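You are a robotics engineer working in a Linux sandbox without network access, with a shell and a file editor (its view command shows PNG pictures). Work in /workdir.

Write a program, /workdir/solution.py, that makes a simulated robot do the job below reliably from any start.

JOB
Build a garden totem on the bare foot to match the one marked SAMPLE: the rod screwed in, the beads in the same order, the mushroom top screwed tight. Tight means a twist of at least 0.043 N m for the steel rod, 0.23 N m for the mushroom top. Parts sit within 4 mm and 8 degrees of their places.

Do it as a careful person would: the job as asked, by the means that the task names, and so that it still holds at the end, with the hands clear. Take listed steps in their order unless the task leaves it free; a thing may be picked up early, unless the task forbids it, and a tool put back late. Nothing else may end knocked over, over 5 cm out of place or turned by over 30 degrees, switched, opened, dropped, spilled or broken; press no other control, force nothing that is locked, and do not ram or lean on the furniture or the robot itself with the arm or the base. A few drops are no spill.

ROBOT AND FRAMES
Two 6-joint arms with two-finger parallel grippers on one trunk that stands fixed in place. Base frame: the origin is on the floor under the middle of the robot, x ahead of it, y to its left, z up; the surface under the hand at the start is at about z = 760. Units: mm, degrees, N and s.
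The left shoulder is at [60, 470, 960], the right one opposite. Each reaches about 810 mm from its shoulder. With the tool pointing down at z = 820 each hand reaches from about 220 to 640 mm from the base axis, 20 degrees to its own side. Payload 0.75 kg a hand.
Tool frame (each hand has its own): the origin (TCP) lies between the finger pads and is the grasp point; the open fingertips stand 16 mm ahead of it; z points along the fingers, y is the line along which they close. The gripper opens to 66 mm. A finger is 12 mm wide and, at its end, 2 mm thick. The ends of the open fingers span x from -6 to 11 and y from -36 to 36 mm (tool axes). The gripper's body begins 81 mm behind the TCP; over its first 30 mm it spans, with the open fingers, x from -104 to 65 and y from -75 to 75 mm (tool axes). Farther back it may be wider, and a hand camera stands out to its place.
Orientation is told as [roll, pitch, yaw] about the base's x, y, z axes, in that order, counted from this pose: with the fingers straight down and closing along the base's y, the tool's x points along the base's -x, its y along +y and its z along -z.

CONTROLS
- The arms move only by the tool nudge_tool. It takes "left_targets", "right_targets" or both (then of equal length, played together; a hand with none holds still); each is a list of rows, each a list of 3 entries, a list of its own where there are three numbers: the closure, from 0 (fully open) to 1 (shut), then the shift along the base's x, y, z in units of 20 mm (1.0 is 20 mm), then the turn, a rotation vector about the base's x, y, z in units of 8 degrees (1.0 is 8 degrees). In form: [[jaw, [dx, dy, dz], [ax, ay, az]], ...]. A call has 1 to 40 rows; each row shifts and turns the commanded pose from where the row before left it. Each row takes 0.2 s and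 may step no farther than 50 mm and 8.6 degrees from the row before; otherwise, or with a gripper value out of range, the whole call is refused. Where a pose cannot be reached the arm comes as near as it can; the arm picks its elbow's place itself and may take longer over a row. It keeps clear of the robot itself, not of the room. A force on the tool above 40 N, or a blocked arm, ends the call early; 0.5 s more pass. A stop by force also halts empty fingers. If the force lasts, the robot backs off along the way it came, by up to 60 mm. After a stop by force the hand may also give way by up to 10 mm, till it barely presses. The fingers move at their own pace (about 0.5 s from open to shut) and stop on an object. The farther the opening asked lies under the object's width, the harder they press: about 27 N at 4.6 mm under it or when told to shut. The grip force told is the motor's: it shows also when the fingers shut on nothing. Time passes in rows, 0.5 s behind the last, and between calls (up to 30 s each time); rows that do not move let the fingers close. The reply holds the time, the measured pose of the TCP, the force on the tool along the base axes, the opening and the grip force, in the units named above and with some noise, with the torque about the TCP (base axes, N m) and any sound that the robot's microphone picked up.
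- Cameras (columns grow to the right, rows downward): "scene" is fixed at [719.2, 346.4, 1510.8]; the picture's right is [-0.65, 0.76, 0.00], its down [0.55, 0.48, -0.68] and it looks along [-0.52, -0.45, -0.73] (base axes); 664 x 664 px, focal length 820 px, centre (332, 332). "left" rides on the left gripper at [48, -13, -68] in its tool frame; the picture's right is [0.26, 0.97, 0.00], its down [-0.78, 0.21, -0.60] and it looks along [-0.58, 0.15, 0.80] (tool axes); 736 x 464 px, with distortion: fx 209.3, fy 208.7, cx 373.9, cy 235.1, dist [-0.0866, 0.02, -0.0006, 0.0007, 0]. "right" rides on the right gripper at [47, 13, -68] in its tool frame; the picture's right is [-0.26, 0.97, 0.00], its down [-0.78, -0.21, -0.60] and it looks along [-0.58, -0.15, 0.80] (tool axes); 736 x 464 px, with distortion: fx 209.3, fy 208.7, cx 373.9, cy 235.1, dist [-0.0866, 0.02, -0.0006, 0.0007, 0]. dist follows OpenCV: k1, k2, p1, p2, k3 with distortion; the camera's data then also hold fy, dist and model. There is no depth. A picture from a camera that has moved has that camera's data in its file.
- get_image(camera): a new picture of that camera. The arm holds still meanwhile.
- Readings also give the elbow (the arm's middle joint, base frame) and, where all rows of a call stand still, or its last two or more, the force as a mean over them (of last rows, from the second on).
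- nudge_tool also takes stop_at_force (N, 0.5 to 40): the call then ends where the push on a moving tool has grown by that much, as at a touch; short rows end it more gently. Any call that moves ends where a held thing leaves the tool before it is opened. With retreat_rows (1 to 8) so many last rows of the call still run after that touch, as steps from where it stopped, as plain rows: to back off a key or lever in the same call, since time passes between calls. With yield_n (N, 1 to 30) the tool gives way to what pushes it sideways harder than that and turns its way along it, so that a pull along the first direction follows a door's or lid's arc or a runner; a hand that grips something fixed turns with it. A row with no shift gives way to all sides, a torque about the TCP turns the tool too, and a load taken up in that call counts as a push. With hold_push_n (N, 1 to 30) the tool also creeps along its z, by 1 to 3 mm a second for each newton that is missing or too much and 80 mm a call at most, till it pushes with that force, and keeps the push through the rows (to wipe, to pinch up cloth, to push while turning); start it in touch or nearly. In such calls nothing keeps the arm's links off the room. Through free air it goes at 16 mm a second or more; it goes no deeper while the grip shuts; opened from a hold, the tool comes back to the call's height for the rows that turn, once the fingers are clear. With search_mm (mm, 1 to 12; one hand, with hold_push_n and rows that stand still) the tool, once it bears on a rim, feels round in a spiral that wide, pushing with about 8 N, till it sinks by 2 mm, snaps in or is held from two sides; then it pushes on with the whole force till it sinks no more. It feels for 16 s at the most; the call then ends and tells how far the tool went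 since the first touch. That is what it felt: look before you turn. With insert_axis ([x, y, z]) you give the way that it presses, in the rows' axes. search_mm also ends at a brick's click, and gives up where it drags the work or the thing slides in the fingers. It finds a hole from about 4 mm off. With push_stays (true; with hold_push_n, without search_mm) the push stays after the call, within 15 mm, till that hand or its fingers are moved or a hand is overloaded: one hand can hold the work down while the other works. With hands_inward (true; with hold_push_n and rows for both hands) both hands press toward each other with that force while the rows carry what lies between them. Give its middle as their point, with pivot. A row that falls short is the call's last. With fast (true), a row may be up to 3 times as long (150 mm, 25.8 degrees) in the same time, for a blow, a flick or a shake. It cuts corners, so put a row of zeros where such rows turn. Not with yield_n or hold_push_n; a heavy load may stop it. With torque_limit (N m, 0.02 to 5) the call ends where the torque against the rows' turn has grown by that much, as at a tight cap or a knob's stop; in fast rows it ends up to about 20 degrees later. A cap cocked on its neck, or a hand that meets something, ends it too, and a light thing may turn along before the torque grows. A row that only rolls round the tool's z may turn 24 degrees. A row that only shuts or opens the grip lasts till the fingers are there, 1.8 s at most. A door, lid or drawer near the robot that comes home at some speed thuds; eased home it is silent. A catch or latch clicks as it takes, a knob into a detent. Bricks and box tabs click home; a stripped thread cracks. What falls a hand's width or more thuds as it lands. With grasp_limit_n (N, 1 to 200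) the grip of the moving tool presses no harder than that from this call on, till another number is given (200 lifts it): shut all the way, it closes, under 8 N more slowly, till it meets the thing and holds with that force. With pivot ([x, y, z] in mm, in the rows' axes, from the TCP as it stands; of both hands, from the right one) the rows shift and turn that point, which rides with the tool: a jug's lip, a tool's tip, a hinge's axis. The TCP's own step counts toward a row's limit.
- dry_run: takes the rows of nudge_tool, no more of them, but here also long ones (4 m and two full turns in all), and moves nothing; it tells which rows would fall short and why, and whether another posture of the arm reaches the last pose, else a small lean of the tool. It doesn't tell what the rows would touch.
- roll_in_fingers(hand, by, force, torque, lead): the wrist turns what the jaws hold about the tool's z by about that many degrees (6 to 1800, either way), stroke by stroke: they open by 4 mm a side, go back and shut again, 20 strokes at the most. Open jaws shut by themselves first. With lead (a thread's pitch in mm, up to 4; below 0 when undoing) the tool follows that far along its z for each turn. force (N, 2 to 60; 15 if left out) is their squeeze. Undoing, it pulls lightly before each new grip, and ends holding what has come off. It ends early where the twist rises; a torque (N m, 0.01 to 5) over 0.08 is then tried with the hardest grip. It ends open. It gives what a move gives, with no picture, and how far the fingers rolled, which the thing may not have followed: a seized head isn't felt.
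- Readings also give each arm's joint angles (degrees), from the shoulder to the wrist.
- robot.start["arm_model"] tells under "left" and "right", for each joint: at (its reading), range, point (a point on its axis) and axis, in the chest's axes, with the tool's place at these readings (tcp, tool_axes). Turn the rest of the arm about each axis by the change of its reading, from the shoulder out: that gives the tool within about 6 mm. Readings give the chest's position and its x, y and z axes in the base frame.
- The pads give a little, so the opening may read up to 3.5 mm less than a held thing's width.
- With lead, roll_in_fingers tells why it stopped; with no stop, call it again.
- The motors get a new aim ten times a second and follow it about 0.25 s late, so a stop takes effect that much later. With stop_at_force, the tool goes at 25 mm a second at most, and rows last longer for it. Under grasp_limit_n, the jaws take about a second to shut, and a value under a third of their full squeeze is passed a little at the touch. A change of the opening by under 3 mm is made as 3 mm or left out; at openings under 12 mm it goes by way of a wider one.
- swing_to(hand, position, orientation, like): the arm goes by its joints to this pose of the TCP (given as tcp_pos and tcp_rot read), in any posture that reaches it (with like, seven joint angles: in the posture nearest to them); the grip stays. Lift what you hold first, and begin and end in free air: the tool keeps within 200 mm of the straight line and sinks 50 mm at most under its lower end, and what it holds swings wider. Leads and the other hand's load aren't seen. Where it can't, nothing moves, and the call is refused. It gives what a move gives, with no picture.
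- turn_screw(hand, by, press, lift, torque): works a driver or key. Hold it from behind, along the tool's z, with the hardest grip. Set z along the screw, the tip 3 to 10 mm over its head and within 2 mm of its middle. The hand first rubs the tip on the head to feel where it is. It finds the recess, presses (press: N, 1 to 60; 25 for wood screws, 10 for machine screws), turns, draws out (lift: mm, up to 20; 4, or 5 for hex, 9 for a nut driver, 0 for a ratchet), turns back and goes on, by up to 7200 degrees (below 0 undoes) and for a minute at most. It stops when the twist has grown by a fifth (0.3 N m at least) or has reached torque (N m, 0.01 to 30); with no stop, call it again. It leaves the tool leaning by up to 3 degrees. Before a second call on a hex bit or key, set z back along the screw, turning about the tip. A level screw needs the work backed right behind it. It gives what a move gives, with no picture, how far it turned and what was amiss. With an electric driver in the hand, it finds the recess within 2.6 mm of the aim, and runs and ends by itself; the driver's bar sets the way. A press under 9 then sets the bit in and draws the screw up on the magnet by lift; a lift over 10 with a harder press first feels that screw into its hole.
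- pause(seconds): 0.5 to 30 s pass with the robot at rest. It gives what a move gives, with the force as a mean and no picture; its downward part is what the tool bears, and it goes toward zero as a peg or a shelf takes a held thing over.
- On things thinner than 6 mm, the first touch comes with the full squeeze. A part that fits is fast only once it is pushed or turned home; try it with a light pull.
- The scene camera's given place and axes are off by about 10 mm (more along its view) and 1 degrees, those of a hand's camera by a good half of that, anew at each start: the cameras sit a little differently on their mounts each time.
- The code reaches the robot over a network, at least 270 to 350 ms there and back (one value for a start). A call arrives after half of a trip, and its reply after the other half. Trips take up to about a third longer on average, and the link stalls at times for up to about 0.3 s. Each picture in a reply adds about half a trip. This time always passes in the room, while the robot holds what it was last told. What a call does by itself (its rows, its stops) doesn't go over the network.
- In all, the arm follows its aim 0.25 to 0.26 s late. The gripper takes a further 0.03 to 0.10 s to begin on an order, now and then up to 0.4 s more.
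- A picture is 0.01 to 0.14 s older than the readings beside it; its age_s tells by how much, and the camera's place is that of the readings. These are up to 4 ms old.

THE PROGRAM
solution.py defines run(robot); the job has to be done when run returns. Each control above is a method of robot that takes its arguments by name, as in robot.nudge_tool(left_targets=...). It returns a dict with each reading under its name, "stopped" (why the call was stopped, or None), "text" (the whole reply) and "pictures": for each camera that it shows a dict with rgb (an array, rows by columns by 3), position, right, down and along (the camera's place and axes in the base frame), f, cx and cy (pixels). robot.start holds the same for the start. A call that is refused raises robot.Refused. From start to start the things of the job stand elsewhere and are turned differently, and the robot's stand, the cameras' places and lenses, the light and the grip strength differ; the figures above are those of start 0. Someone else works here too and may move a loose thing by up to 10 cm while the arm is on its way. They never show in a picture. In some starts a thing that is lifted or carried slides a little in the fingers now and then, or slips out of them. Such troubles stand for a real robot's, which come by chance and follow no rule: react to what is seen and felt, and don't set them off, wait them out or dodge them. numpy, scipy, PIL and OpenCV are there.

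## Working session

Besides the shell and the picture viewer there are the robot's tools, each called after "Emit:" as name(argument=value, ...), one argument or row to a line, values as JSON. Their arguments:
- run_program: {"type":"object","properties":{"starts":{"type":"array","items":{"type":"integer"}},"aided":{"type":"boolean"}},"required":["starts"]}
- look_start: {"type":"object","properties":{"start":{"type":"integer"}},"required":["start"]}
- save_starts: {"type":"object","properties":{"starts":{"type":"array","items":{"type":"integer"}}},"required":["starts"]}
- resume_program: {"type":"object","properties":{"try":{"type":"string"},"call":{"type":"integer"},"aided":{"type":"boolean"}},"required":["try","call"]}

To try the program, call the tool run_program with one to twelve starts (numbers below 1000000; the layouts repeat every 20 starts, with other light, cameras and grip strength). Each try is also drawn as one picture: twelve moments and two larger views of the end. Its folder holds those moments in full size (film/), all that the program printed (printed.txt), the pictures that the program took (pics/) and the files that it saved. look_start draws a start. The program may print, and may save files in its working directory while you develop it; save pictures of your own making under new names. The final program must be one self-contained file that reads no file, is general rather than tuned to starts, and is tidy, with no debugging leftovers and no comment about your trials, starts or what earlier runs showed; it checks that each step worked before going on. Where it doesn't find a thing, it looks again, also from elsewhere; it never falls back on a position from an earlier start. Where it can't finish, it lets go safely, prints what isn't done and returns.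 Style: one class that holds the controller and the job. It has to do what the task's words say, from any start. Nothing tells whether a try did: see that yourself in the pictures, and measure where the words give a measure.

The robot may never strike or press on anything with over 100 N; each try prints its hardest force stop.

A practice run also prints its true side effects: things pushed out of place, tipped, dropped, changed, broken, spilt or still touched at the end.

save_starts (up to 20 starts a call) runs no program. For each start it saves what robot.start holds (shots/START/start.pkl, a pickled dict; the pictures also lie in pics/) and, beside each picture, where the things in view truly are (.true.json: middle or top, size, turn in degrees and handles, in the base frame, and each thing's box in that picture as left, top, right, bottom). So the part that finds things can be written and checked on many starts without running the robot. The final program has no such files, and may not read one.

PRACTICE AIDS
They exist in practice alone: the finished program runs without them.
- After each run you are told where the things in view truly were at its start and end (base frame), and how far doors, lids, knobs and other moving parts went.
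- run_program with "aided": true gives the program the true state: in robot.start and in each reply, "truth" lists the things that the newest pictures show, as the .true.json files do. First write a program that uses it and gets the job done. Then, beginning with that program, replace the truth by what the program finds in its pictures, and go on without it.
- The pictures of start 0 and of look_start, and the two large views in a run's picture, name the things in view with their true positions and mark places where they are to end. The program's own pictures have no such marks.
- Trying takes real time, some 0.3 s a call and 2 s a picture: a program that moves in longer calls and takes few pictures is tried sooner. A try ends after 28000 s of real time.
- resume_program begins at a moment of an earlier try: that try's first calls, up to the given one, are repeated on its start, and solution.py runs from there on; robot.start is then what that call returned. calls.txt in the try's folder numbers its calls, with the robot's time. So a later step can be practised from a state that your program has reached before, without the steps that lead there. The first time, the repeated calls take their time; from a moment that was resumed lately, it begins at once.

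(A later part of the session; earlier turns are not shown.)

```bash
cd /workdir; cat src/a_head.py; cat src/d_room.py
```

```text
"""Builds the garden totem: the rod screwed in, the beads as on the sample, the top screwed tight.

Lengths are in mm and angles in radians. Things are placed in the board's frame: its origin lies on
the board under the middle of the foot's cleats, z points up and the sample stands toward -y.
"""
import itertools
from types import SimpleNamespace as Record

import cv2
import numpy as np
from scipy.spatial import ConvexHull
from scipy.spatial.transform import Rotation

DEG = np.pi / 180
X, Y, Z = np.eye(3)
FLAT = X + Y

# The arms: two links and a wrist whose three axes meet.
SHOULDER = {"left": np.array([60.0, 470, 960]), "right": np.array([60.0, -470, 960])}
UPPER_ARM, ELBOW_BEND, FOREARM, HAND, LONGEST_SPAN = 305.9, 11.25 * DEG, 300.0, 200.0, 595.0
JOINT_MIN = np.array([-110, -60, 31, -160, 14, -168]) * DEG
JOINT_MAX = np.array([110, 68.5, 150, 160, 120, 168]) * DEG
JOINT_JERK = np.array([0.08, 0.1, 0.15, 0.18, 0.18, 0.2]) * DEG  # scatter of a stop, by friction
DOWN = np.diag([-1.0, 1.0, -1.0])
FULL_OPENING, FULL_GRIP = 66.0, 200.0
GRIP_POINT = np.array([2.0, 0, 7])  # where the pads hold best, in the tool's frame
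TURNING_POINT = GRIP_POINT * Z

# The board and what is fixed on it.
BOARD_LEVEL, BOARD_THICKNESS = 770.0, 10.0
BOARD_MIN, BOARD_MAX = np.array([-140.0, -235]), np.array([80.0, 235])
HOLDER, SAMPLE = np.array([-10.0, -85, 0]), np.array([32.0, -185, 0])
FOOT_HEIGHT, SAMPLE_HEIGHT = 30.0, 192.0
ROD_LENGTH, ROD_LEAD_IN, ROD_THREAD = 144.0, 3.0, 7.0
TOP_LEAD_IN, TOP_THREAD = 7.0, 5.0
ROD_TIP = FOOT_HEIGHT + ROD_LENGTH - ROD_LEAD_IN - ROD_THREAD
PITCH = 1.25
ROD_TWIST, TOP_TWIST = 0.043, 0.23

# Colours of upward faces against the grey of the foot, and the shade on upright faces.
PAINT = {"paper": (1.13, 0.99, 0.79), "wood": (1.13, 0.91, 0.65), "label": (1.3, 1.32, 1.35),
         "stone": (1, 1, 1), "brown": (0.85, 0.66, 0.54), "hole": (0.35, 0.35, 0.35), None: (1, 1, 1)}
SHADE = np.array([0.58, 0.54, 0.46])
TONE_SPREAD = np.array([0.35, 0.2, 0.08])


# Geometry

def unit(v):
    return v / np.maximum(np.linalg.norm(v, axis=-1, keepdims=True), 1e-9)


def turn(vector):
    return Rotation.from_rotvec(vector).as_matrix()


def turn_vector(matrix):
    return Rotation.from_matrix(matrix).as_rotvec()


def about_y(angle):
    c, s = np.cos(angle), np.sin(angle)
    return np.array([[c, 0, s], [0, 1, 0], [-s, 0, c]])


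def about_z(angle):
    c, s = np.cos(angle), np.sin(angle)
    return np.array([[c, -s, 0], [s, c, 0], [0, 0, 1]])


def heading(v):
    return np.arctan2(v[..., 1], v[..., 0])


def wrap(angle):
    return (angle + np.pi) % (2 * np.pi) - np.pi


def tilt_to(axis):
    """The shortest turn that takes z onto the axis."""
    way = heading(axis)
    return about_z(way) @ about_y(np.arccos(np.clip(axis[2], -1, 1))) @ about_z(-way)


def leaning(azimuth, lean):
    """Tool axes with the fingers down, leaning toward the azimuth, the camera's side underneath."""
    return about_z(azimuth) @ about_y(-lean) @ DOWN


def circle(count):
    angle = np.arange(count) * 2 * np.pi / count
    return np.stack([np.cos(angle), np.sin(angle), 0 * angle], 1)


def box(xs, ys, zs):
    return np.array(list(itertools.product(xs, ys, zs)), float)


def lathe(profile, count=36):
    """Corners of a turned shape whose profile is given as (radius, height) pairs."""
    widen = 2 / (1 + np.cos(np.pi / count))
    return np.concatenate([circle(count) * radius * widen + Z * z for radius, z in profile])


def posed(points, pose):
    return pose.place + points @ pose.axes.T


def upright_at(place):
    return Record(place=place, axes=np.eye(3))


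def tilt_between(a, b):
    return np.arccos(np.clip(a @ b, -1, 1))


def over_board(points, margin=0.0):
    return ((points[..., :2] > BOARD_MIN - margin) & (points[..., :2] < BOARD_MAX + margin)).all(-1)


# Kinematics

def forward(hand, q):
    """Tool position, tool axes and Jacobian in the base frame."""
    waist = about_z(q[0])
    forearm = waist @ about_y(q[1] + q[2])
    rolled = forearm @ about_z(q[3])
    axes = rolled @ about_y(q[4]) @ about_z(q[5])
    elbow = SHOULDER[hand] + UPPER_ARM * (waist @ about_y(q[1] + ELBOW_BEND))[:, 2]
    wrist = elbow + FOREARM * forearm[:, 2]
    tcp = wrist + HAND * axes[:, 2]
    hinges = np.array([Z, waist[:, 1], waist[:, 1], forearm[:, 2], rolled[:, 1], axes[:, 2]])
    levers = tcp - np.array([SHOULDER[hand], SHOULDER[hand], elbow, wrist, wrist, wrist])
    return tcp, axes, np.c_[np.cross(hinges, levers), hinges].T


def inverse(hand, tcp, axes):
    """Joint angles with the elbow up; out of reach, the arm is stretched toward the pose."""
    wrist = tcp - HAND * axes[:, 2] - SHOULDER[hand]
    out, span = np.hypot(*wrist[:2]), np.linalg.norm(wrist)
    cosine = (UPPER_ARM ** 2 + span ** 2 - FOREARM ** 2) / (2 * UPPER_ARM * span)
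    upper = np.arctan2(out, wrist[2]) - np.arccos(np.clip(cosine, -1, 1))
    fore = np.arctan2(out - UPPER_ARM * np.sin(upper), wrist[2] - UPPER_ARM * np.cos(upper))
    rest = (about_z(heading(wrist)) @ about_y(fore)).T @ axes
    return np.array([heading(wrist), upper - ELBOW_BEND, fore - upper + ELBOW_BEND, heading(rest[:, 2]),
                     np.arccos(np.clip(rest[2, 2], -1, 1)), np.arctan2(rest[2, 1], -rest[2, 0])])


def true_pose(hand, model, q):
    """The tool's pose in the board's frame. The model holds six joint offsets and the board's place and turn."""
    tcp, axes, _ = forward(hand, q + model[:6])
    board = about_z(model[9])
    return Record(place=(tcp - model[6:9]) @ board, axes=board.T @ axes)


def joints_for(arm, place, axes):
    board = about_z(arm.model[9])
    return inverse(arm.hand, arm.model[6:9] + board @ place, board @ axes) - arm.model[:6]


def in_range(q, slack=0.0):
    return bool(((q > JOINT_MIN - slack) & (q < JOINT_MAX + slack)).all())


def shoulder_of(arm):
    return (SHOULDER[arm.hand] - arm.model[6:9]) @ about_z(arm.model[9])


def within_reach(arm, place, axes):
    """The place, drawn level toward the shoulder as far as the arm's length asks."""
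    wrist = place - HAND * axes[:, 2] - shoulder_of(arm)
    excess = np.hypot(*wrist[:2]) - np.sqrt(max(LONGEST_SPAN ** 2 - wrist[2] ** 2, 0))
    return place - unit(wrist * FLAT) * max(excess, 0)


def dead_band(q):
    """How far each joint's command lies from its angle at rest: the middle (sag) and half the width."""
    fore = FOREARM * np.sin(q[1] + q[2])
    out = UPPER_ARM * np.sin(q[1] + ELBOW_BEND) + fore
    return (np.array([0, -0.00256 * out, -0.0015 * fore, 0, -0.1, 0]) * DEG,
            np.array([0.14, 0.1 + 0.00157 * out, 0.45, 0.15, 0.2, 0.2]) * DEG)


def fewest_joints(jacobian, miss):
    """The joint step that takes out a miss best, given that each joint that moves stops a little off."""
    choices = []
    for used in itertools.product((0, 1), repeat=6):
        columns = jacobian * used
        step = np.linalg.solve(columns.T @ columns + 30 * np.eye(6), columns.T @ miss)
        step = np.sign(step) * used * np.maximum(np.abs(step), 1.5 * JOINT_JERK)
        choices.append((((miss - jacobian @ step) ** 2).sum() + ((columns * JOINT_JERK) ** 2).sum(), step))
    return min(choices, key=lambda choice: choice[0])[1]


def read_pose(reply, hand):
    axes = Rotation.from_euler("xyz", reply[hand + "_tcp_rot"], degrees=True).as_matrix() @ DOWN
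    return np.array(reply[hand + "_tcp_pos"], float), axes


def read_joints(reply, hand):
    """The six joint angles, sharpened by the finer reading of the tool's pose."""
    side = -1 if hand == "left" else 1
    q = np.radians(reply[hand + "_joint angles"])[[0, 1, 3, 4, 5, 6]] * [side, 1, 1, side, 1, side]
    tcp, axes = read_pose(reply, hand)
    place, frame, jacobian = forward(hand, q)
    weighted = jacobian.T * np.repeat([1 / 150 ** 2, 1], 3)
    miss = np.r_[tcp - place, turn_vector(axes @ frame.T)]
    return q + np.linalg.solve(weighted @ jacobian + np.eye(6), weighted @ miss)


# Room for the arm

MAP_CELL, MAP_HALF = 2.0, 500.0
EASE_OF_MARGIN = {22: 1.1, 14: 1.05, 8: 0.9, 4: 0.6, 2: 0.1, 0: -1.0, -2: -2.0}


def height_maps(bodies):
    """The height of the table and of what is on it, with everything widened by each of the margins."""
    heights = np.full((int(2 * MAP_HALF / MAP_CELL) + 1,) * 2, -BOARD_THICKNESS, np.float32)
    fixed = [body.corners for body in BOARD if body.paint != "paper"]
    for corners in sorted(fixed + bodies, key=lambda corners: corners[:, 2].max()):
        cv2.fillConvexPoly(heights, cv2.convexHull(cells_of(corners)), float(corners[:, 2].max()))
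    return {margin: cv2.morphologyEx(heights, cv2.MORPH_DILATE if margin > 0 else cv2.MORPH_ERODE, disc_of(abs(margin)))
            for margin in EASE_OF_MARGIN}


def disc_of(radius):
    return cv2.getStructuringElement(cv2.MORPH_ELLIPSE, (2 * int(radius / MAP_CELL) + 1,) * 2)


def cells_of(points):
    return np.round(np.clip(points[:, :2] + MAP_HALF, 0, 2 * MAP_HALF) / MAP_CELL).astype(np.int32)


def headroom(heights, points):
    """How far each point keeps above the map."""
    columns, rows = cells_of(points).T
    return points[:, 2] - heights[rows, columns]


def skin(sections, gap=9.0):
    """Points all over a body that is given by rectangular sections: z, the span in x and the span in y."""
    points = []
    for ends in zip(sections, sections[1:]):
        first, last = np.array([[[x0, y0, z], [x1, y1, z]] for z, x0, x1, y0, y1 in ends], float)
        size = np.maximum(first[1] - first[0], last[1] - last[0]) + np.abs(first[0] - last[0]) * Z
        shares = box(*[np.linspace(0, 1, 2 + int(length / gap)) for length in size])
        shares = shares[((shares == 0) | (shares == 1)).any(1)]
        low, high = first[:, None] + shares[:, 2:] * (last - first)[:, None]
        points.append(low + shares * (high - low))
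    return np.concatenate(points)


FINGER = skin([(16, -2, 10, 0, 2), (-45, -26, 28, 5, 27), (-75, -20, 20, 5, 27)], 7)
GRIPPER_BODY = np.r_[skin([(-74, -20, 20, -75, 75), (-100, -26, 24, -75, 75)]),  # the fingers' rail
                     skin([(-69, 35, 60, -24, 24), (-82, 22, 65, -24, 24), (-95, 22, 60, -24, 24)]),  # the camera
                     skin([(-87, -39, 33, -25, 25), (-100, -39, 33, -40, 40)]),  # the motor
                     skin([(-95, -104, -96, -25, 25), (-117, -114, -39, -25, 25)]),  # the housing beside it
                     skin([(-115, -39, 39, -39, 39), (-220, -39, 39, -39, 39)], 14)]  # the wrist


def gripper_points(opening):
    return np.r_[FINGER + Y * opening / 2, (FINGER + Y * opening / 2) * [1, -1, 1], GRIPPER_BODY]


def arm_points(arm, q, tool_points):
    """The given points on the tool, and points under the forearm, in the board's frame."""
    tool = true_pose(arm.hand, arm.model, q)
    forearm = about_z(q[0] - arm.model[9]) @ about_y(q[1] + q[2])
    underside = box((35,), (-35, -12, 12, 35), np.arange(0, -FOREARM, -20))
    return np.r_[posed(tool_points, tool), tool.place - HAND * tool.axes[:, 2] + underside @ forearm.T]


def ease_of(arm, maps, tool_points, places, axes):
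    """How well the arm can pass these places with these tool axes: from 1 down, or None if it can't."""
    qs = [joints_for(arm, place, axes) for place in places]
    if not all(in_range(q) for q in qs):
        return None
    points = np.concatenate([arm_points(arm, q, tool_points) for q in qs])
    limits = np.minimum(qs - JOINT_MIN, JOINT_MAX - qs).min() / (12 * DEG)
    strain, crowding = 0.3 * max(1 - limits, 0) + np.abs(qs)[:, [3, 5]].max(0) @ [0.2, 0.1], 10
    for margin, ease in EASE_OF_MARGIN.items():
        close = headroom(maps[margin], points) < 1.5
        if not close.any():
            return ease - strain - 0.2 * crowding / (crowding + 10)
        points, crowding = points[close], close.sum()
    return None


def line_between(arm, start, place, axes, step=25.0, swing=8 * DEG):
    """Joint angles along the straight way from a pose to another."""
    vector = turn_vector(axes @ start.axes.T)
    count = int(np.ceil(max(np.linalg.norm(place - start.place) / step, np.linalg.norm(vector) / swing, 1)))
    poses = [(start.place + share * (place - start.place), turn(share * vector) @ start.axes)
             for share in np.arange(1, count + 1) / count]
    return [joints_for(arm, within_reach(arm, *pose), pose[1]) for pose in poses]


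def route_between(arm, maps, tool_points, start, place, axes):
    """Joint angles straight up, across at the lowest safe height, and straight down."""
    goal = Record(place=place, axes=axes)
    for height in np.arange(40, 400, 20):
        up, down = (line_between(arm, end, end.place + Z * max(height - end.place[2], 0), end.axes)
                    for end in (start, goal))
        count = 2 + int((np.abs(down[-1] - up[-1]) / np.array([3.5, 3.5, 4, 6, 6, 7]) / DEG).max())
        across = np.linspace(up[-1], down[-1], count)
        if all(in_range(q, 4 * DEG) and headroom(maps[22], arm_points(arm, q, tool_points)).min() > 15 for q in across):
            return up + list(across[1:]) + down[-2::-1] + [joints_for(arm, place, axes)]
    raise RuntimeError("no free way for the " + arm.hand + " arm")


def axis_near(part, pose, way):
    """The part's axis; for a part that is alike at both ends, the end that points more this way."""
    axis = pose.axes[:, 2]
    return -axis if part is not TOP and axis @ way < 0 else axis


def upright_grip(part, held):
    """The tool's lean that holds a part upright, and the tool's axes that do so at azimuth zero."""
    up = axis_near(part, held, -Z - 0.1 * X)
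    lean = np.arctan2(-up[0], -up[2])
    return lean, tilt_to(leaning(0, lean) @ up).T @ leaning(0, lean)


def lower_end(part, held):
    return held.place - axis_near(part, held, -Z - 0.1 * X) * part.height / 2


def opening_for(part):
    return min(2 * part.radius + 20, FULL_OPENING)


def grasp_with(part, pose, axes, maps):
    """Where these tool axes take a part, with the fingertips just clear of the ground; None if they can't."""
    way = unit(Z - axes[:, 1] * axes[2, 1])
    place = pose.place + axis_near(part, pose, Z) * part.grip_level - axes @ GRIP_POINT
    tips = box((-1, 4, 9), np.linspace(2 * part.radius - 3, opening_for(part) + 4, 6) / 2, (16,))
    lack = 2.5 - headroom(maps[2], place + np.r_[tips, tips * [1, -1, 1]] @ axes.T).min()
    place = place + way * max(lack, 0) / way[2]
    return Record(place=place, axes=axes, way=way, pose=pose, lack=max(lack, 0)) if lack < 8 else None


def pinched(pose, tool):
    """How a part in this pose sits in the tool once the fingers have shut and squared it."""
    axes = tool.axes.T @ pose.axes
    return Record(place=(pose.place - tool.place) @ tool.axes * [1, 0, 1],
                  axes=turn(np.cross(axes[:, 2], axes[:, 2] * [1, 0, 1])) @ axes)


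def swung(held, angle):
    """The hold, turned between the pads by this angle."""
    return Record(place=GRIP_POINT + about_y(angle) @ (held.place - GRIP_POINT), axes=about_y(angle) @ held.axes)


def likely_holds(part, held):
    """The hold as it is thought to be, then ways in which it may be a little off."""
    if part is ROD:
        step = part.capture / np.linalg.norm(lower_end(part, held) - GRIP_POINT)
        return [swung(held, k * step) for k in (0, 0, 1, -1, 2, -2, 3, -3)]
    return [Record(place=held.place + way * part.capture, axes=held.axes) for way in (0, 0, X, -X, Y, -Y)]


def release_height(part, held, axes, seat):
    """How low a bead's middle can be led down the rod before the fingers or the palm meet something."""
    fingers = np.concatenate(finger_corners(2 * part.radius))
    lowest = min(((fingers - held.place) @ axes[2]).min(), -part.height / 2)
    return max(seat - part.height / 2 - lowest + 1.5, ROD_TIP + (74 + held.place[2]) / axes[2, 2])
```

```bash
cd /workdir; cat src/c_parts.py; cat src/dev.py; cat src/sumup.sh
```

```text
# The loose parts

def describe_part(name, colour, bodies, patches, petals=0):
    """A part about its middle, z along its hole. Patches are its holes or its stem's end, as (radius, z)."""
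    corners = np.concatenate(bodies)
    corners = corners[ConvexHull(corners).vertices]
    radius, _, half = corners.max(0)
    return Record(name=name, colour=colour, petals=petals, patches=patches, painted=corners, corners=corners,
                  radius=radius, height=2 * half, solids=[solid(body) for body in bodies],
                  bulk=lathe([(radius, -half), (radius, half)], 12), grip_level=0.0, turning_level=0.0,
                  least_lean=-np.pi, entry=ROD_TIP, hover=20.0, capture=3.0, thread=0.0, steadiness=10.0)


def describe_bead(colour, profile, petals=0, petal_offset=0.0):
    """`profile` gives the upper half of the turned shape, or of each petal."""
    half = profile[-1][1]
    profile = profile + [(r, -z) for r, z in profile]
    bodies = [lathe(profile)]
    if petals:
        bodies = [lathe(profile, 16) + spot * petal_offset for spot in circle(petals)]
        bodies.append(lathe([(petal_offset, -half), (petal_offset, half)], 16))
    holes = [(BORE, half - COUNTERSINK), (BORE, COUNTERSINK - half)]
    bead = describe_part(colour + " bead", colour, bodies, holes, petals)
    bead.solids += [solid(lathe([(r, z), (r, z * 1.001)], 24), "hole", 3 * COUNTERSINK) for r, z in holes]
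    return bead


def describe_top(dome):
    top = describe_part("mushroom top", "red", [lathe(dome)], [(STEM, -dome[-1][1])])
    stem = lathe([top.patches[0], (STEM, dome[0][1])])
    top.corners = np.r_[top.corners, stem]
    top.solids.append(solid(stem, "label"))
    top.grip_level = top.turning_level = dome[1][1] - 1
    top.capture, top.thread, top.steadiness = 1.6, TOP_THREAD, 30.0
    return top


def describe_rod():
    end = ROD_LENGTH / 2
    rod = describe_part("steel rod", None, [lathe([(3.3, -end), (4, 0.7 - end), (4, end - 0.7), (3.3, end)], 16)], [])
    rod.grip_level, rod.turning_level, rod.least_lean = 48 - end, end - 22, 29 * DEG
    rod.entry, rod.hover, rod.capture, rod.thread = FOOT_HEIGHT, 90.0, 3.2, ROD_THREAD
    return rod


def arc(width, height, level=0.0, steps=6):
    """A quarter of an ellipse, as a profile."""
    return [(width * np.cos(a), level + height * np.sin(a)) for a in np.linspace(0, np.pi / 2, steps + 1)]


SEEN, CLEARLY_SEEN = 0.2, 0.42  # shares of a part's outline
BORE, COUNTERSINK, STEM = 4.65, 1.3, 12.0
BEADS = [describe_bead("blue", [(24.8, 11), (21, 15)]),
         describe_bead("yellow", [(8.1, 5), (6.5, 6.8), (2.6, 7.5)], 8, 19.3),
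         describe_bead("green", [(r, min(z, 18)) for r, z in arc(20.6, 20.8, steps=10)[:9]]),
         describe_bead("pink", [(10.2, 5.6), (9, 7), (6, 7.5)], 6, 15.2),
         describe_bead("purple", [(17, 9), (12.6, 13)])]
TOP, ROD = describe_top([(24.9, -5.2)] + arc(24.9, 20.3, -0.8, 10)), describe_rod()
PARTS = {part.name: part for part in BEADS + [TOP, ROD]}
IN_HOLDER = upright_at(HOLDER + Z * ROD_LENGTH / 2)

# For each colour: its range of hues, the least chroma and brightness, and a looser test that holds in shade too.
COLOURS = {"blue": ((160, 220), 0.15, -1.5, (-4.5, -10, 0)), "yellow": ((17, 42), 0.35, -1.5, (0, 0, 7)),
           "green": ((55, 130), 0.2, -1.5, (0, 0, 8)), "pink": ((-82, -39), 0.12, -0.4, (0, 0, -12)),
           "purple": ((-138, -85), 0.17, -1.5, (0, 0, -13)), "red": ((-37, -17), 0.45, -1.5, (0, 0, -9))}


def sort_colours(view):
    """Adds to the view, for each colour, where it surely shows and where it may."""
    tones = tone(cv2.GaussianBlur(view.rgb, (0, 0), 0.8) / view.white)
    flat = tones[..., 1:] * [0.5 ** 0.5, (2 / 3) ** 0.5]
    hue, chroma = heading(flat) / DEG, np.linalg.norm(flat, axis=-1)
    view.light = np.exp(tones[..., 0]).astype(np.float32)
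    view.surely = {name: ((hue - low) % 360 < high - low) & (chroma > least) & (tones[..., 0] > darkest)
                   for name, ((low, high), least, darkest, _) in COLOURS.items()}
    free = ~np.any(list(view.surely.values()), 0)
    view.maybe = {name: view.surely[name] | (free & (tones @ tests[3] > 1)) for name, tests in COLOURS.items()}


def grown(mask, pixels):
    return cv2.distanceTransform((~mask).astype(np.uint8), cv2.DIST_L2, 3) <= pixels


def blobs_of(view, colour, allowed, count=8):
    """For the largest patches of a colour, the rays round what surely and what maybe belongs to them."""
    def tidy(mask):
        return cv2.morphologyEx((mask & allowed).astype(np.uint8), cv2.MORPH_OPEN, np.ones((3, 3))) > 0

    def rays_round(mask):
        return rays(view, cv2.convexHull(cv2.findNonZero(mask.astype(np.uint8)))[:, 0].astype(float))

    surely, maybe = tidy(view.surely[colour]), tidy(view.maybe[colour])
    labels = cv2.connectedComponents(grown(surely, 3).astype(np.uint8))[1] * surely
    areas = np.bincount(labels[surely], minlength=1)
    return [(rays_round(labels == k), rays_round(maybe & grown(labels == k, 0.6 * areas[k] ** 0.5)))
            for k in np.argsort(-areas)[:count] if areas[k] > 50]


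def middle_ray(ways):
    frame = tilt_to(unit(ways.mean(0)))
    return unit(frame @ ((ways @ frame).min(0) + (ways @ frame).max(0)))


def spread_of_axes(part, tilts):
    """Axes for a part tilted by each of these angles every way, and turned two ways if it has petals."""
    spins = (0, np.pi / part.petals) if part.petals else (0,)
    return np.array([tilt_to(np.sin(tilt) * way + np.cos(tilt) * Z) @ about_z(spin) for tilt in tilts
                     for way in circle(1 + int(np.sin(tilt) * (11 if part.petals else 20))) for spin in spins])


def match_blob(view, part, blob, guesses):
    """Moves each guessed pose till the part's outline spans the blob, sharpens the best few and picks one."""
    frame, sides = tilt_to(middle_ray(blob[0])), circle(24)
    extents = np.stack([(ways @ frame / (ways @ frame[:, 2:]) @ sides.T).max(0) for ways in blob])
    normals = (sides - extents[0][:, None] * Z) @ frame.T
    pixel = np.linalg.norm(guesses.place - view.eye, axis=1)[:, None, None] / view.focal[0]
    state, firmness = np.zeros_like(guesses.spread), guesses.spread ** -2
    for blur in (8, 4, 2, 1.5, 1, 1):
        places, axes = guesses.place + state[:, :3], turn(state[:, 3:]) @ guesses.axes
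        levers = part.painted @ axes.transpose(0, 2, 1)
        points = (levers + places[:, None] - view.eye) @ frame
        spans = sides @ (points / points[..., 2:]).transpose(0, 2, 1)
        levers = np.take_along_axis(levers, spans.argmax(2)[..., None], 1)
        misses = (extents - spans.max(2)[:, None]) * view.focal[0]
        weights = 1 / (blur ** 2 + misses ** 2)
        jacobian = np.concatenate([np.broadcast_to(normals, levers.shape), np.cross(levers, normals)], -1) / pixel
        across = jacobian.transpose(0, 2, 1)
        pull = across @ (weights * misses).sum(1)[..., None] - (firmness * state)[..., None]
        state += np.linalg.solve(across * weights.sum(1)[:, None] @ jacobian + firmness[:, None] * np.eye(6), pull)[..., 0]
    costs = (guesses.rarity + np.log1p(misses ** 2).sum((1, 2)) / 2 + 2 * np.log1p(firmness * state ** 2 / 2).sum(1)
             - 15 * patch_merit(view, part, places, axes))
    guesses.state, fits = state, []
    while len(fits) < 5 and costs.min() < np.inf:
        k = costs.argmin()
        fits.append((fit_part(view, part, subset(guesses, k)), costs[k]))
        costs[(axes[..., 2] @ axes[k, :, 2] > np.cos(15 * DEG)) & (np.linalg.norm(places - places[k], axis=1) < 5)
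              & (guesses.rarity >= guesses.rarity[k])] = np.inf
    return max(fits, key=lambda fit: fit[0].quality - 0.006 * fit[1])[0]


def patch_merit(view, part, places, axes):
    """For each pose, how clearly a hole or the stem shows where it should."""
    light = view.light * view.maybe[part.colour] if part is TOP else view.light
    merit = np.zeros(len(places))
    for radius, z in part.patches:
        patch, ring = (pick_up_colours(light, project(view, places[:, None] + points @ axes.transpose(0, 2, 1)))
                       for points in (circle(8) * radius * 0.5 + Z * z, circle(12) * radius * 1.7 + Z * z))
        facing = np.sign(z) * (unit(view.eye - places - axes[..., 2] * z) * axes[..., 2]).sum(1)
        clarity = 1 - (patch.mean(1) + 0.1) / (np.median(ring, 1) + 0.1)
        merit += np.clip(facing * 4 - 0.6, 0, 1) * (np.clip(clarity * 2.5, 0, 1) - 0.3)
    return merit


def fit_part(view, part, guess):
    """Sharpens a matched pose by the part's edges; its quality is the share of them that shows."""
    def pose_for(x):
        return guess.place + x[:3], turn(x[3:]) @ guess.axes

    def pixels_for(x):
        return project(relative(view, *pose_for(x)), edges.points)

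    paint = cv2.GaussianBlur(view.maybe[part.colour].astype(np.float32), (0, 0), 1.0)
    kinds = np.array([body.paint or "" for body in part.solids])
    state, gap = guess.state, np.clip(250 / np.linalg.norm(guess.place - view.eye), 1.5, 3)
    for reach, blurs in ((5, (2.5, 1.5, 1)), (3, (1, 0.7, 0.7))):
        edges = outline(part.solids, relative(view, *pose_for(state)), gap)
        edges = subset(edges, (edges.behind < 0) | (kinds[edges.owner] != ""))
        if len(edges.points) < 10:
            return Record(place=guess.place, axes=guess.axes, quality=0.0)
        kind = kinds[edges.owner][:, None]
        sections, painted = cross_sections(view.rgb, edges, reach) / view.white, cross_sections(paint, edges, reach)
        darker = np.clip(slopes(sections.max(-1)) * 20, 0, 1)[:, 2:-2]
        trust = np.select([kind == "", kind == "hole"], [painted[:, :-8] * (1 - painted[:, 8:]), darker],
                          1 - painted[:, :-8])
        steps = best_steps(np.linalg.norm(slopes(sections), axis=-1), 0.08, trust)
        state, _, weights = fit_edges(edges, steps, pixels_for, state, np.diag(guess.spread ** 2), blurs)
    place, axes = pose_for(state)
    return Record(place=place, axes=axes, quality=weights.mean())


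def resting_guesses(view, part, way, known):
    """Ways in which the part may lie on the board or the table, with its middle on this ray."""
    axes = spread_of_axes(part, np.arange(0, 181 if part is TOP else 91, 18) * DEG)
    heights = -(part.corners @ axes[:, 2].T).min(0)
    axes, levels = np.r_[axes, axes], np.repeat([0, -BOARD_THICKNESS], len(axes))
    places = view.eye + way * ((levels + np.tile(heights, 2) - view.eye[2]) / way[2])[:, None]
    upright, at_edge = axes[:, 2, 2] > 0.999, over_board(places, part.radius) & ~over_board(places, -5)
    spread = np.where(upright[:, None], [30, 30, 0.7, 0.01, 0.01, 0.5], [30, 30, 3, 0.15, 0.15, 0.5])
    rarity = ~upright * (part.steadiness - 5 * at_edge + 30 * (part is TOP) * (axes[:, 2, 2] > 0.7))
    if known and part is TOP:
        rarity -= 15 * (axes[..., 2] @ known.axes[:, 2] > 0.97) * (np.linalg.norm(places - known.place, axis=1) < 12)
    guesses = Record(place=places, axes=axes, spread=spread, rarity=rarity)
    return subset(guesses, np.where(levels == 0, over_board(places, 10), ~over_board(places, -10)))


def find_resting(view, part, known):
    """The best fitting pose of a part that lies loose in view, or None."""
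    found = []
    for blob in blobs_of(view, part.colour, ~covered_by(view, BOARD[SAMPLE_STACK].corners)):
        way = middle_ray(blob[0])
        distance = (10 - view.eye[2]) / min(way[2], -0.05)
        size = np.linalg.norm(blob[0] - way, axis=1).max() * distance / part.radius
        whole = in_picture(view, project(view, view.eye + 100 * blob[0])).all()
        if whole and 0.6 < size < 1.7 and over_board(view.eye + way * distance, 220):
            found.append(match_blob(view, part, blob, resting_guesses(view, part, way, known)))
    return max(found, key=lambda fit: fit.quality, default=None)


def find_near(view, part, expected, play):
    """The pose of a part that should be about where it is expected, give or take its play."""
    axes = spread_of_axes(part, np.arange(0, 55, 18) * DEG)
    kept = axes[:, 2, 2] > 0.999
    guesses = Record(place=np.tile(expected.place, (len(axes), 1)), axes=expected.axes @ axes,
                     spread=np.where(kept[:, None], np.r_[play, 0.04, 0.04, 0.3], np.r_[2.5 * play, 0.15, 0.15, 0.3]),
                     rarity=~kept * 1.5 * part.steadiness, state=np.zeros((len(axes), 6)))
    best = fit_part(view, part, subset(guesses, 0))
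    for blob in blobs_of(view, part.colour, grown(covered_by(view, posed(part.bulk, expected)), 25), 1):
        other = match_blob(view, part, blob, guesses)
        best = other if other.quality > best.quality + 0.05 else best
    return best


def colour_share(view, part, pose):
    """How much of a part's outline, were it in this pose, is filled with its colour."""
    inside = covered_by(view, posed(part.painted, pose))
    return (inside & view.maybe[part.colour]).sum() / max(inside.sum(), 200)


def read_order(view, foot):
    """The beads on the foot at this place, from the bottom up; None if the view doesn't show them all."""
    front = (circle(48)[np.arange(-4, 5)] * 0.9 + np.linspace(-0.3, 0.4, 8)[:, None, None] * Z).reshape(-1, 3)
    front = front @ about_z(-heading(view.eye - foot))
    paints = {colour: mask.astype(np.float32) for colour, mask in view.surely.items()}

    def shares(order):
        tops = FOOT_HEIGHT + np.cumsum([bead.height for bead in order])
        bands = [foot + Z * (top - bead.height / 2) + front * (FLAT * bead.radius + Z * bead.height)
                 for bead, top in zip(order, tops)]
        return [pick_up_colours(paints[bead.colour], project(view, band)).mean() for bead, band in zip(order, bands)]

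    order = max(itertools.permutations(BEADS), key=lambda order: sum(shares(order)))
    return list(order) if min(shares(order)) > 0.4 else None


def fit_rod(view, expected, pivot, spread, hiding=()):
    """Fits the shiny rod by its edges; it may have shifted, and turned about the pivot, by about `spread`."""
    def pose_for(x):
        turned = turn(x[..., 3:])
        return pivot + x[..., :3] + turned @ (expected.place - pivot), turned @ expected.axes

    def edges_for(x):
        place, axes = pose_for(x)
        solids = ROD.solids + [solid((corners - place) @ axes, edged=False) for corners in hiding]
        return outline(solids, relative(view, place, axes), 2.0)

    edges, chance = edges_for(np.zeros(6)), np.random.default_rng(0)
    if len(edges.points) < 20:
        return Record(place=expected.place, axes=expected.axes, quality=0.0)
    soft = cv2.GaussianBlur(view.rgb, (0, 0), 1.0) / view.white.astype(np.float32)
    weights = np.where(np.abs(edges.points[:, 2]) > ROD_LENGTH / 2 - 1, 2.0, 1.0)
    trials = chance.normal(size=(600, 6)) * spread
    for _ in range(5):
        places, axes = pose_for(trials)
        pixels = project(view, places[:, None] + edges.points @ axes.transpose(0, 2, 1))
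        inner, outer = (pick_up_colours(soft, pixels + step * edges.normals) for step in (-1.5, 1.5))
        merit = (np.clip(np.linalg.norm(outer - inner, axis=-1) / 0.2, 0, 1) @ weights / weights.sum()
                 - 0.005 * ((trials / spread) ** 2).sum(1))
        best = trials[np.argsort(-merit)[:20]]
        trials = np.r_[best, best[chance.integers(0, 10, 300)] + chance.normal(size=(300, 6)) * best.std(0) / 2]
    state, edges = best[0], edges_for(best[0])
    steps = best_steps(np.linalg.norm(slopes(cross_sections(view.rgb, edges, 3) / view.white), axis=-1), 0.12, 1)
    state, _, weights = fit_edges(edges, steps, lambda x: project(relative(view, *pose_for(x)), edges.points),
                                  state, np.diag(spread ** 2), (1, 0.7, 0.7))
    place, axes = pose_for(state)
    return Record(place=place, axes=axes, quality=weights.sum() / (len(weights) + 10))


def find_standing(view, part, expected, play):
    """The pose of a part that stands about where it is expected, or None."""
    if part is ROD:
        pose = fit_rod(view, expected, expected.place * FLAT, np.r_[play, 0.02, 0.02, 0.001], view.carried + ROD_SOCKETS)
    else:
        pose = find_near(view, part, expected, play)
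    return pose if pose.quality > (CLEARLY_SEEN if part is ROD else SEEN) else None


def find_loose(view, part, known):
    """The pose of a part that isn't on the totem yet, or None; less has to show where it is known to be."""
    if part is ROD:
        return find_standing(view, ROD, IN_HOLDER, np.full(3, 0.5)) and IN_HOLDER
    pose = find_resting(view, part, known)
    again = pose and known and np.linalg.norm(pose.place - known.place) < 3
    return pose if pose and pose.quality > CLEARLY_SEEN - 0.1 * bool(again) else None


def find_held(view, part, held, opening):
    """How a part sits in the fingers, for a view told in the tool's frame; `held` unless it clearly sits otherwise."""
    if part is ROD:
        spread, fingers = np.array([1, 0.5, 1, 0.02, 0.06, 0.02]), finger_corners(opening, -45.0)
        fits = [fit_rod(view, swung(held, angle), GRIP_POINT, spread, fingers) for angle in np.arange(-32, 33, 8) * DEG]
        seen = max(fits, key=lambda fit: fit.quality)
        clear = seen.quality > max(CLEARLY_SEEN, fits[len(fits) // 2].quality + 0.1)
        return seen if clear and tilt_between(seen.axes[:, 2], held.axes[:, 2]) > 12 * DEG else held
    seen = find_near(view, part, held, np.array([2, 1, 2.0]))
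    shift = np.linalg.norm(lower_end(part, seen) - lower_end(part, held))
    tilt = tilt_between(axis_near(part, seen, held.axes[:, 2]), held.axes[:, 2])
    return seen if seen.quality > SEEN and (tilt > 6 * DEG or shift > 2.5) else held




# ---- development layer: logging only ----
import pickle, time, traceback, builtins
np.set_printoptions(suppress=True, linewidth=250, precision=1)
LOG = open("log.txt", "w")
STATE = None


class Proxy:
    def __init__(s, robot):
        s.r, s.n, s.truth, s.t, s.start, s.Refused, s.pics = robot, 0, {}, 0.0, robot.start, robot.Refused, 0
        s.note(robot.start)

    def note(s, r):
        for t in r.get("truth", []):
            s.truth[t["name"]] = dict(t, n=s.n)
        s.t = r.get("t", s.t)

    def __getattr__(s, name):
        def call(**kw):
            r = getattr(s.r, name)(**kw)
            s.n += 1
            s.note(r)
            ex = [l for l in r["text"].split("\n") if not l.startswith(("left_", "right_", "chest", "t:", "taken", "left joints", "right joints", "truth"))]
            if ex:
                say("   #", ex)
            return r
        return call


def say(*a):
    builtins.print("%4d %5.0f" % (PROXY.n, PROXY.t), *a, file=LOG, flush=True)


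def print(*a):
    say("PRINT", *a)
    builtins.print(PROXY.n, *a)


def brief(x):
    if isinstance(x, Record):
        if hasattr(x, "name"): return x.name
        if hasattr(x, "hand"): return x.hand
        if hasattr(x, "rgb"): return "view"
        if hasattr(x, "sweep"): return "plan(%s %d)" % (x.arm.hand, x.angle / DEG)
        if hasattr(x, "place"): return "pose(%s z%s%s)" % (x.place, x.axes[:, 2].round(2).tolist(), " q%.2f" % x.quality if hasattr(x, "quality") else "")
        return "rec"
    if isinstance(x, np.ndarray): return str(x) if x.ndim == 1 else "M"
    if isinstance(x, tuple): return "(" + ", ".join(map(brief, x)) + ")"
    if isinstance(x, (float, np.floating)): return "%.2f" % x
    return str(x)


class Dev(TotemBuilder):
    views = []

    def frame(s):
        T = s.robot.truth
        if "totem board" not in T: return None
        if not hasattr(s, "fr"):
            f = T["totem board"]; B = about_z(np.radians(f["yaw"] + 90))
            s.fr = np.array(f["centre"]) * FLAT + B @ [30, 0, 0] + 770 * Z, B
        return s.fr

    def true(s, name):
        t = s.robot.truth.get(name); fr = s.frame()
        return None if not (t and fr) else Record(p=(np.array(t["centre"]) - fr[0]) @ fr[1], tilt=t.get("tilt", 0), yaw=t.get("yaw", 0), age=s.robot.n - t["n"])

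    def tell(s, name):
        t = s.true(name)
        return "-" if not t else "%s t%d y%d%s" % (t.p, t.tilt, t.yaw, " (old)" if t.age else "")

    def look(s, arm):
        t0 = time.process_time(); v = super().look(arm); tool = s.tool(arm)
        out = []
        for name, pose in v.found.items():
            t = s.true(name)
            out.append("%s %s t%d/%s q%.2f" % (name[:2], pose.place - t.p if t else pose.place, np.arccos(min(1, pose.axes[2, 2])) / DEG, t.tilt if t else "?", getattr(pose, 'quality', 1)))
        say("  look", arm.hand, "q%.2f" % v.quality, "at", tool.place, "dq", arm.model[:6] / DEG, "foot", s.foot[:2], "cpu %.1f" % (time.process_time() - t0), "|", "; ".join(out))
        if arm.part:
            say("     held", arm.part.name, "est", posed(arm.held.place, tool), "t%d" % (np.arccos(abs((tool.axes @ arm.held.axes)[2, 2])) / DEG), "true", s.tell(arm.part.name), "foot", s.tell("bare totem foot"), "w", s.reading(arm, "grip_width"))
        s.views.append(dict(n=s.robot.n, hand=arm.hand, eye=v.eye, axes=v.axes, white=v.white, quality=v.quality, tool=vars(tool), mount=(arm.mount.eye, arm.mount.axes), lens=(v.focal, v.middle, v.dist),
                            opening=float(s.reading(arm, "grip_width")), part=arm.part and arm.part.name, held=arm.part and vars(arm.held), built=list(s.built), foot=s.foot,
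                            truth={k: vars(s.true(k)) for k in s.robot.truth if s.true(k)}, poses={k: vars(p) for k, p in s.poses.items()}))
        return v

    def check_hold(s, arm):
        before = arm.held; r = super().check_hold(arm)
        if arm.held is not before:
            say("     hold changed", brief(before), "->", brief(arm.held), "est", posed(arm.held.place, s.tool(arm)))
        return r

    def check_length(s, arm, axes):
        before = arm.held; r = super().check_length(arm, axes)
        say("     length felt", arm.held.place - before.place)
        return r

    def stroke(s, plan, part, height, force, push, **k):
        y0 = s.true(part.name); r = super().stroke(plan, part, height, force, push, **k); y1 = s.true(part.name)
        say("  stroke h%.1f f%d" % (height, force), r, "Tz %.2f" % s.tz, "turn", y0 and round((y0.yaw - y1.yaw + 30) % 360 - 30), s.tell(part.name), "foot", s.tell("bare totem foot"), "Fz", s.fz)
        return r

    def sweep(s, plan, orientations, height, **k):
        super().sweep(plan, orientations, height, **k)
        if k: s.fz, s.tz = s.reading(plan.arm, "wrist_force"), s.reading(plan.arm, "wrist_torque")[2]

    def plan_grasp(s, part, pose):
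        g = super().plan_grasp(part, pose)
        say("  grasp", part.name, g.arm.hand, "pose", brief(pose), "true", s.tell(part.name), "q", joints_for(g.arm, g.place, g.axes) / DEG, "lean %d" % (upright_grip(part, pinched(pose, g))[0] / DEG), "lack %.1f ease %.1f" % (g.lack, g.ease))
        return g

    def sink(s, arm, place, axes, depths):
        s.shorts = []; inner = s.slide
        def slide(a, p, *r, **k):
            inner(a, p, *r, **k); s.shorts.append("%.1f/%d" % (s.tool(a).place[2] - p[2], s.reading(a, "wrist_force")[2]))
        s.slide = slide
        try: super().sink(arm, place, axes, depths)
        finally: del s.slide; say("     sink", *s.shorts)

    def touch_down(s, arm, axes, depth):
        r = super().touch_down(arm, axes, depth)
        say("  touch got %.1f" % r, "end", posed(lower_end(arm.part, arm.held), s.tool(arm)), "true", s.tell(arm.part.name), "foot", s.tell("bare totem foot"))
        return r

    def set_jaws(s, arm, opening, force=FULL_GRIP):
        super().set_jaws(arm, opening, force)

    def attempt(s, step, *parts):
        s.saved[s.robot.n] = pickle.dumps(dict(arms=[{**vars(a), "part": a.part and a.part.name, "mount": Record(**{**vars(a.mount), "rgb": None})} for a in s.arms], poses=s.poses, built=s.built, foot=s.foot,
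                                               last_spots=s.last_spots, order=[b.name for b in s.order or []], fr=s.frame()))
        say("== STEP", step.__name__, *map(brief, parts))
        return super().attempt(step, *parts)


def traced(name):
    inner = getattr(Dev, name)
    def outer(s, *a, **k):
        try:
            r = inner(s, *a, **k)
        except Exception as e:
            say(" ", name, *map(brief, a), "RAISED", e); raise
        part = next((x for x in a if isinstance(x, Record) and hasattr(x, "name")), None)
        say(" ", name, *map(brief, a), "->", brief(r), "| true " + s.tell(part.name) if part else "")
        return r
    outer.__name__ = name
    setattr(Dev, name, outer)


for _name in ("approach", "pick_up", "height_on_totem", "set_down", "let_go", "spare_thread", "begin_strokes", "recover", "lock_on", "view_spot"):
    traced(_name)


def run(robot):
    global PROXY
    PROXY = Proxy(robot)
    b = Dev.__new__(Dev) if STATE else Dev(PROXY); b.saved = {}
    try:
        if STATE:
            st = pickle.loads(STATE[0]); PROXY.n = STATE[1]; b.robot, b.reply, b.arms = PROXY, PROXY.start, [Record(), Record()]
            for a, d in zip(b.arms, st.pop("arms")):
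                vars(a).update(d); a.part = a.part and PARTS[a.part]; a.command = None
            vars(b).update(st); b.order = [PARTS[n] for n in b.order]
            steps = b.steps; b.steps = lambda: itertools.islice(steps(), STATE[2], None)
        b.build()
        say("END", *[(n, b.tell(n)) for n in PARTS])
    except Exception:
        say(traceback.format_exc()); builtins.print(traceback.format_exc()[-600:])
    finally:
        pickle.dump((b.views, b.saved), open("views.pkl", "wb"))
#!/bin/bash
# usage: sumup.sh 024
for d in /workdir/runs/$1_start*; do echo "== $(basename $d) calls $(tail -1 $d/log.txt | cut -c1-10)"; grep -h "PRINT\|hold changed\|set_down\|Error\|# \[" $d/log.txt | grep -v "torque grew" | cut -c1-${2:-150} | head -${3:-8}; done
```

```bash
cd /workdir; ls runs | grep 029; sed -n '1,400p' runs/029_start74/log.txt | grep -v "stops so far" | awk '$1>=195 && $1<=250' | cut -c1-260
```

```text
029_start19
029_start50
029_start62
029_start64
029_start65
029_start67
029_start69
029_start71
029_start73
029_start74
029_start75
029_start76
 206   416      sink 0.3/-4 -1.0/1 -1.3/2 -0.4/0 -3.0/2 -1.3/-1 -4.5/0 -1.6/-1
 207   416   look left q0.53 at [ -2.3   1.8 171.1] dq [ 0.   0.3 -0.1  2.8  1.6  6.4] foot [0.1 0. ] cpu 0.3 | gr [-0.3  0.2  0. ] t0/0 q0.59; pu [ 0.1  1.1 -0.1] t0/0 q0.61
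 207   416      held blue bead est [ -0.9   0.6 165.3] t0 true [  0.   0. 166.] t1 y168 foot [ 0.  0. 15.] t0 y-91 w 49.1
 207   416   touch got 13.7 end [ -1.    0.6 150.3] true [  0.   0. 166.] t1 y168 foot [ 0.  0. 15.] t0 y-91
 210   424   let_go left 199.00 -> None 
 211   424   look left q0.54 at [ -1.1   1.3 201.5] dq [ 0.   0.3 -0.1  2.7  1.5  6.4] foot [0.1 0.3] cpu 0.4 | gr [-0.3 -0.1 -0. ] t0/0 q0.61; pu [-0.   0.6 -0.2] t0/0 q0.64
 211   424   height_on_totem view blue bead -> -0.06 | true [ 0.  0. 45.] t0 y167
 211   424 == STEP add yellow bead
 211   424   grasp yellow bead left pose pose([-150.6  265.2   -2.5] z[-0.0, 0.0, 1.0] q0.59) true [-152.  268.   -2.] t0 y-120 q [ -35.3   30.4  108.    16.8   59.8 -154.8] lean 24 lack 6.1 ease 0.7
 214   432   look left q0.05 at [-150.3  262.1   75.9] dq [-0.   0.3 -0.2  2.7  1.5  6.4] foot [0. 0.] cpu 0.3 | ye [ 0.3 -3.8 -1.2] t0/0 q0.53
 216   435   look left q0.03 at [-152.   263.4   36.8] dq [ 0.   0.3 -0.2  2.7  1.5  6.4] foot [0. 0.] cpu 0.2 | ye [-0.1 -4.1 -1.6] t0/0 q0.51
 218   437   look left q0.04 at [-152.2  262.4   10. ] dq [-0.   0.3 -0.2  2.7  1.5  6.3] foot [0. 0.] cpu 0.2 | ye [-0.4 -4.3 -1.5] t0/0 q0.39
 218   437   approach yellow bead -> pose([-152.2  262.6   10.8] z[-0.07, 0.41, -0.91]) | true [-152.  268.   -2.] t0 y-120
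 220   442    # ['stopped in row 5 (left hand): the held thing left the tool; the commanded pose is now the measured one']
 220   442   pick_up yellow bead RAISED stopped in row 5 (left hand): the held thing left the tool; the commanded pose is now the measured one
 220   442 PRINT Trouble: stopped in row 5 (left hand): the held thing left the tool; the commanded pose is now the measured one
 223   446   recover -> None 
 225   452   look left q0.51 at [-24.5  45.6 179.6] dq [ 0.   0.4 -0.4  2.8  1.8  6.4] foot [0. 0.] cpu 0.3 | gr [-0.  -0.2  0. ] t0/0 q0.64; pu [-0.2  0.6 -0. ] t0/0 q0.62
 225   452   view_spot [ 0.   0.  67.5] 190 0.44 -> view 
 225   452   height_on_totem view yellow bead -> None | true [-152.  266.   -2.] t0 y-122
 227   457   look left q0.51 at [-181.3  294.3  227.5] dq [ 0.   0.4 -0.3  2.6  1.8  6.4] foot [0. 0.] cpu 0.3 | ye [-1.2 -0.2 -0.5] t0/0 q0.56; pu [ 0.5 -3.2 -0. ] t0/0 q0.52; mu [ 0.3 -1.1 -0.5] t0/0 q0.74
 227   457   view_spot [-152.   261.3    0. ] 300 0.09 -> view 
 227   457   grasp yellow bead left pose pose([-153.2  265.8   -2.5] z[-0.0, 0.0, 1.0] q0.56) true [-152.  266.   -2.] t0 y-122 q [ -35.5   30.   108.8   16.9   59.4 -155. ] lean 24 lack 6.1 ease 0.7
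 230   465   look left q0.04 at [-151.9  263.8   75. ] dq [ 0.   0.4 -0.4  2.6  1.7  6.4] foot [0. 0.] cpu 0.3 | ye [-0.1 -3.1 -0.7] t0/0 q0.58
 232   468   look left q0.03 at [-151.5  261.1   35.6] dq [ 0.   0.3 -0.3  2.6  1.7  6.4] foot [0. 0.] cpu 0.3 | ye [-0.8 -3.  -1.3] t0/0 q0.49
 234   470   look left q0.02 at [-152.6  261.5   10.4] dq [ 0.   0.3 -0.3  2.6  1.7  6.3] foot [0. 0.] cpu 0.3 | ye [-0.8 -3.4 -1.2] t0/0 q0.41
 234   470   approach yellow bead -> pose([-152.5  261.6   10.9] z[-0.08, 0.41, -0.91]) | true [-152.  266.   -2.] t0 y-122
 236   475   pick_up yellow bead -> left | true [-153.  265.   38.] t1 y-122
 238   481   look left q0.54 at [ -2.8   0.9 204.2] dq [ 0.   0.4 -0.2  2.7  1.7  6.5] foot [0.1 0.3] cpu 0.3 | gr [-0.3 -0.4 -0. ] t0/0 q0.52; pu [-0.   0.7 -0. ] t0/0 q0.69
 238   481      held yellow bead est [ -2.3   0.4 190.6] t0 true [ -1.  -1. 191.] t0 y96 foot [ 0.  0. 15.] t0 y-91 w 52.2
 240   484   look left q0.53 at [ -1.9   0.6 188.1] dq [ 0.1  0.4 -0.2  2.7  1.6  6.5] foot [-0.   0.2] cpu 0.3 | gr [-0.4 -0.2  0. ] t0/0 q0.63; pu [-0.1  0.7 -0. ] t0/0 q0.68
 240   484      held yellow bead est [ -1.4   0.1 174.5] t0 true [  0.  -1. 175.] t0 y96 foot [ 0.  0. 15.] t0 y-91 w 52.2
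```

```bash
cd /workdir; grep -v "stops so far" runs/029_start74/log.txt | awk '$1>=340 && $1<=400' | cut -c1-260
```

```text
 348   655      sink -1.2/2 -0.0/1 0.1/2 0.7/2 0.4/2 0.7/0 0.6/2 -0.1/1
 349   655   look left q0.49 at [ -0.4   0.8 171.8] dq [ 0.1  0.2 -0.1  2.8  1.7  6.3] foot [0.4 0.4] cpu 0.1 | 
 349   655      held purple bead est [  0.5   0.4 165. ] t0 true [  0.   0. 165.] t2 y68 foot [ 0.  0. 15.] t0 y-91 w 32.2
 349   655   touch got 12.0 end [  0.5   0.4 152. ] true [  0.   0. 165.] t2 y68 foot [ 0.  0. 15.] t0 y-91
 352   661   let_go left 199.00 -> None 
 353   661   look left q0.51 at [ -0.5   1.3 199.1] dq [ 0.1  0.2 -0.1  2.8  1.8  6.3] foot [0.4 0.1] cpu 0.2 | 
 353   661   height_on_totem view purple bead -> 0.01 | true [  0.   1. 139.] t0 y68
 353   661 == STEP add mushroom top
 353   661   grasp mushroom top left pose pose([  5.7 150.5  19.3] z[-0.0, -0.0, 1.0] q0.52) true [  5. 150.  20.] t0 y168 q [-29.2  35.4  94.6  -2.5  23.   -6.3] lean 25 lack 0.0 ease 0.9
 356   667   look left q0.41 at [  5.7 150.7  89.7] dq [ 0.1  0.3 -0.2  3.   1.6  6.1] foot [-0.   0.1] cpu 0.2 | mu [ 0.5  0.2 -0.6] t0/0 q0.71
 358   669   look left q0.38 at [  3.8 150.1  50.7] dq [ 0.2  0.3 -0.2  3.   1.6  6.1] foot [0.1 0.2] cpu 0.2 | mu [ 0.6  0.4 -0.7] t0/0 q0.61
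 362   674   look left q0.34 at [  4.3 151.3  24.9] dq [ 0.2  0.3 -0.2  3.   1.7  6.2] foot [-0.   0.1] cpu 0.2 | mu [ 0.5  0.8 -0.4] t0/0 q0.47
 362   674   approach mushroom top -> pose([  4.5 151.4  25. ] z[0.36, -0.21, -0.91]) | true [  5. 150.  20.] t0 y168
 364   679    # ['stopped in row 5 (left hand): the held thing left the tool; the commanded pose is now the measured one']
 364   679   pick_up mushroom top RAISED stopped in row 5 (left hand): the held thing left the tool; the commanded pose is now the measured one
 364   679 PRINT Trouble: stopped in row 5 (left hand): the held thing left the tool; the commanded pose is now the measured one
 367   683   recover -> None 
 369   687   look left q0.55 at [-26.4  42.  289.4] dq [ 0.2  0.4 -0.1  2.4  1.5  6.6] foot [0.2 0.2] cpu 0.1 | 
 369   687   view_spot [  0.    0.  171.5] 190 0.44 -> view 
 369   687   height_on_totem view mushroom top -> None | true [ -7. 132.  22.] t49 y159
 371   690   look left q0.51 at [-23.3 189.6 227.5] dq [ 0.1  0.4 -0.1  2.5  1.5  6.5] foot [-0.  -0.1] cpu 0.2 | mu [-0.6  0.5  0.7] t52/49 q0.61
 371   690   view_spot [  5.1 151.9   0. ] 300 0.09 -> view 
 371   690   grasp mushroom top left pose pose([ -7.6 132.5  22.7] z[-0.45, -0.65, 0.61] q0.61) true [ -7. 132.  22.] t49 y159 q [-39.3  48.5  66.3  19.4  66.8  69.8] lean 31 lack 0.0 ease 0.8
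 374   696   look left q0.50 at [ -9.  129.8  93.2] dq [ 0.2  0.3 -0.1  2.5  1.6  6.5] foot [ 0.3 -0.2] cpu 0.2 | mu [-0.3  0.7 -0.2] t52/49 q0.65
 376   698   look left q0.40 at [ -9.6 128.7  52.6] dq [ 0.2  0.3 -0.1  2.5  1.7  6.4] foot [-0.  -0.2] cpu 0.2 | mu [-0.3  0.9  0.8] t52/49 q0.59
 380   703   look left q0.33 at [ -9.2 130.9  26.6] dq [ 0.2  0.3 -0.1  2.5  1.7  6.5] foot [ 0.2 -0.3] cpu 0.2 | mu [-0.1  0.5  1.2] t51/49 q0.50
 381   705   approach mushroom top -> pose([ -8.9 130.3  28. ] z[0.21, 0.26, -0.94]) | true [ -7. 132.  22.] t49 y159
 383   708   pick_up mushroom top -> left | true [-10. 130.  59.] t48 y159
 385   714   look left q0.54 at [ -3.5   0.1 203.9] dq [ 0.2  0.4 -0.1  2.5  1.6  6.6] foot [0.2 0.3] cpu 0.1 | 
 385   714      held mushroom top est [ -1.9  -1.4 198.3] t0 true [ -2.  -2. 199.] t2 y-111 foot [ 0.  0. 15.] t0 y-91 w 48.4
 387   716   look left q0.55 at [ -2.9   1.2 191.8] dq [ 0.2  0.4 -0.1  2.5  1.6  6.6] foot [0.2 0.4] cpu 0.1 | 
 387   716      held mushroom top est [ -1.4  -0.3 186.2] t0 true [ -1.  -1. 187.] t3 y-111 foot [ 0.  0. 15.] t0 y-91 w 48.4
 399   731      sink -2.0/-2 -0.0/0 -2.9/1 -2.1/-1 0.5/1 -0.1/6 1.9/7
 400   731   look left q0.52 at [ -1.2   1.5 181.1] dq [ 0.2  0.4 -0.1  2.5  1.6  6.6] foot [0.3 0. ] cpu 0.1 | 
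 400   731      held mushroom top est [  0.5  -0.  175.4] t0 true [  1.  -1. 176.] t0 y-111 foot [ 1. -1. 15.] t0 y-91 w 48.6
 400   731   touch got 8.1 end [  0.5  -0.1 155.9] true [  1.  -1. 176.] t0 y-111 foot [ 1. -1. 15.] t0 y-91
```

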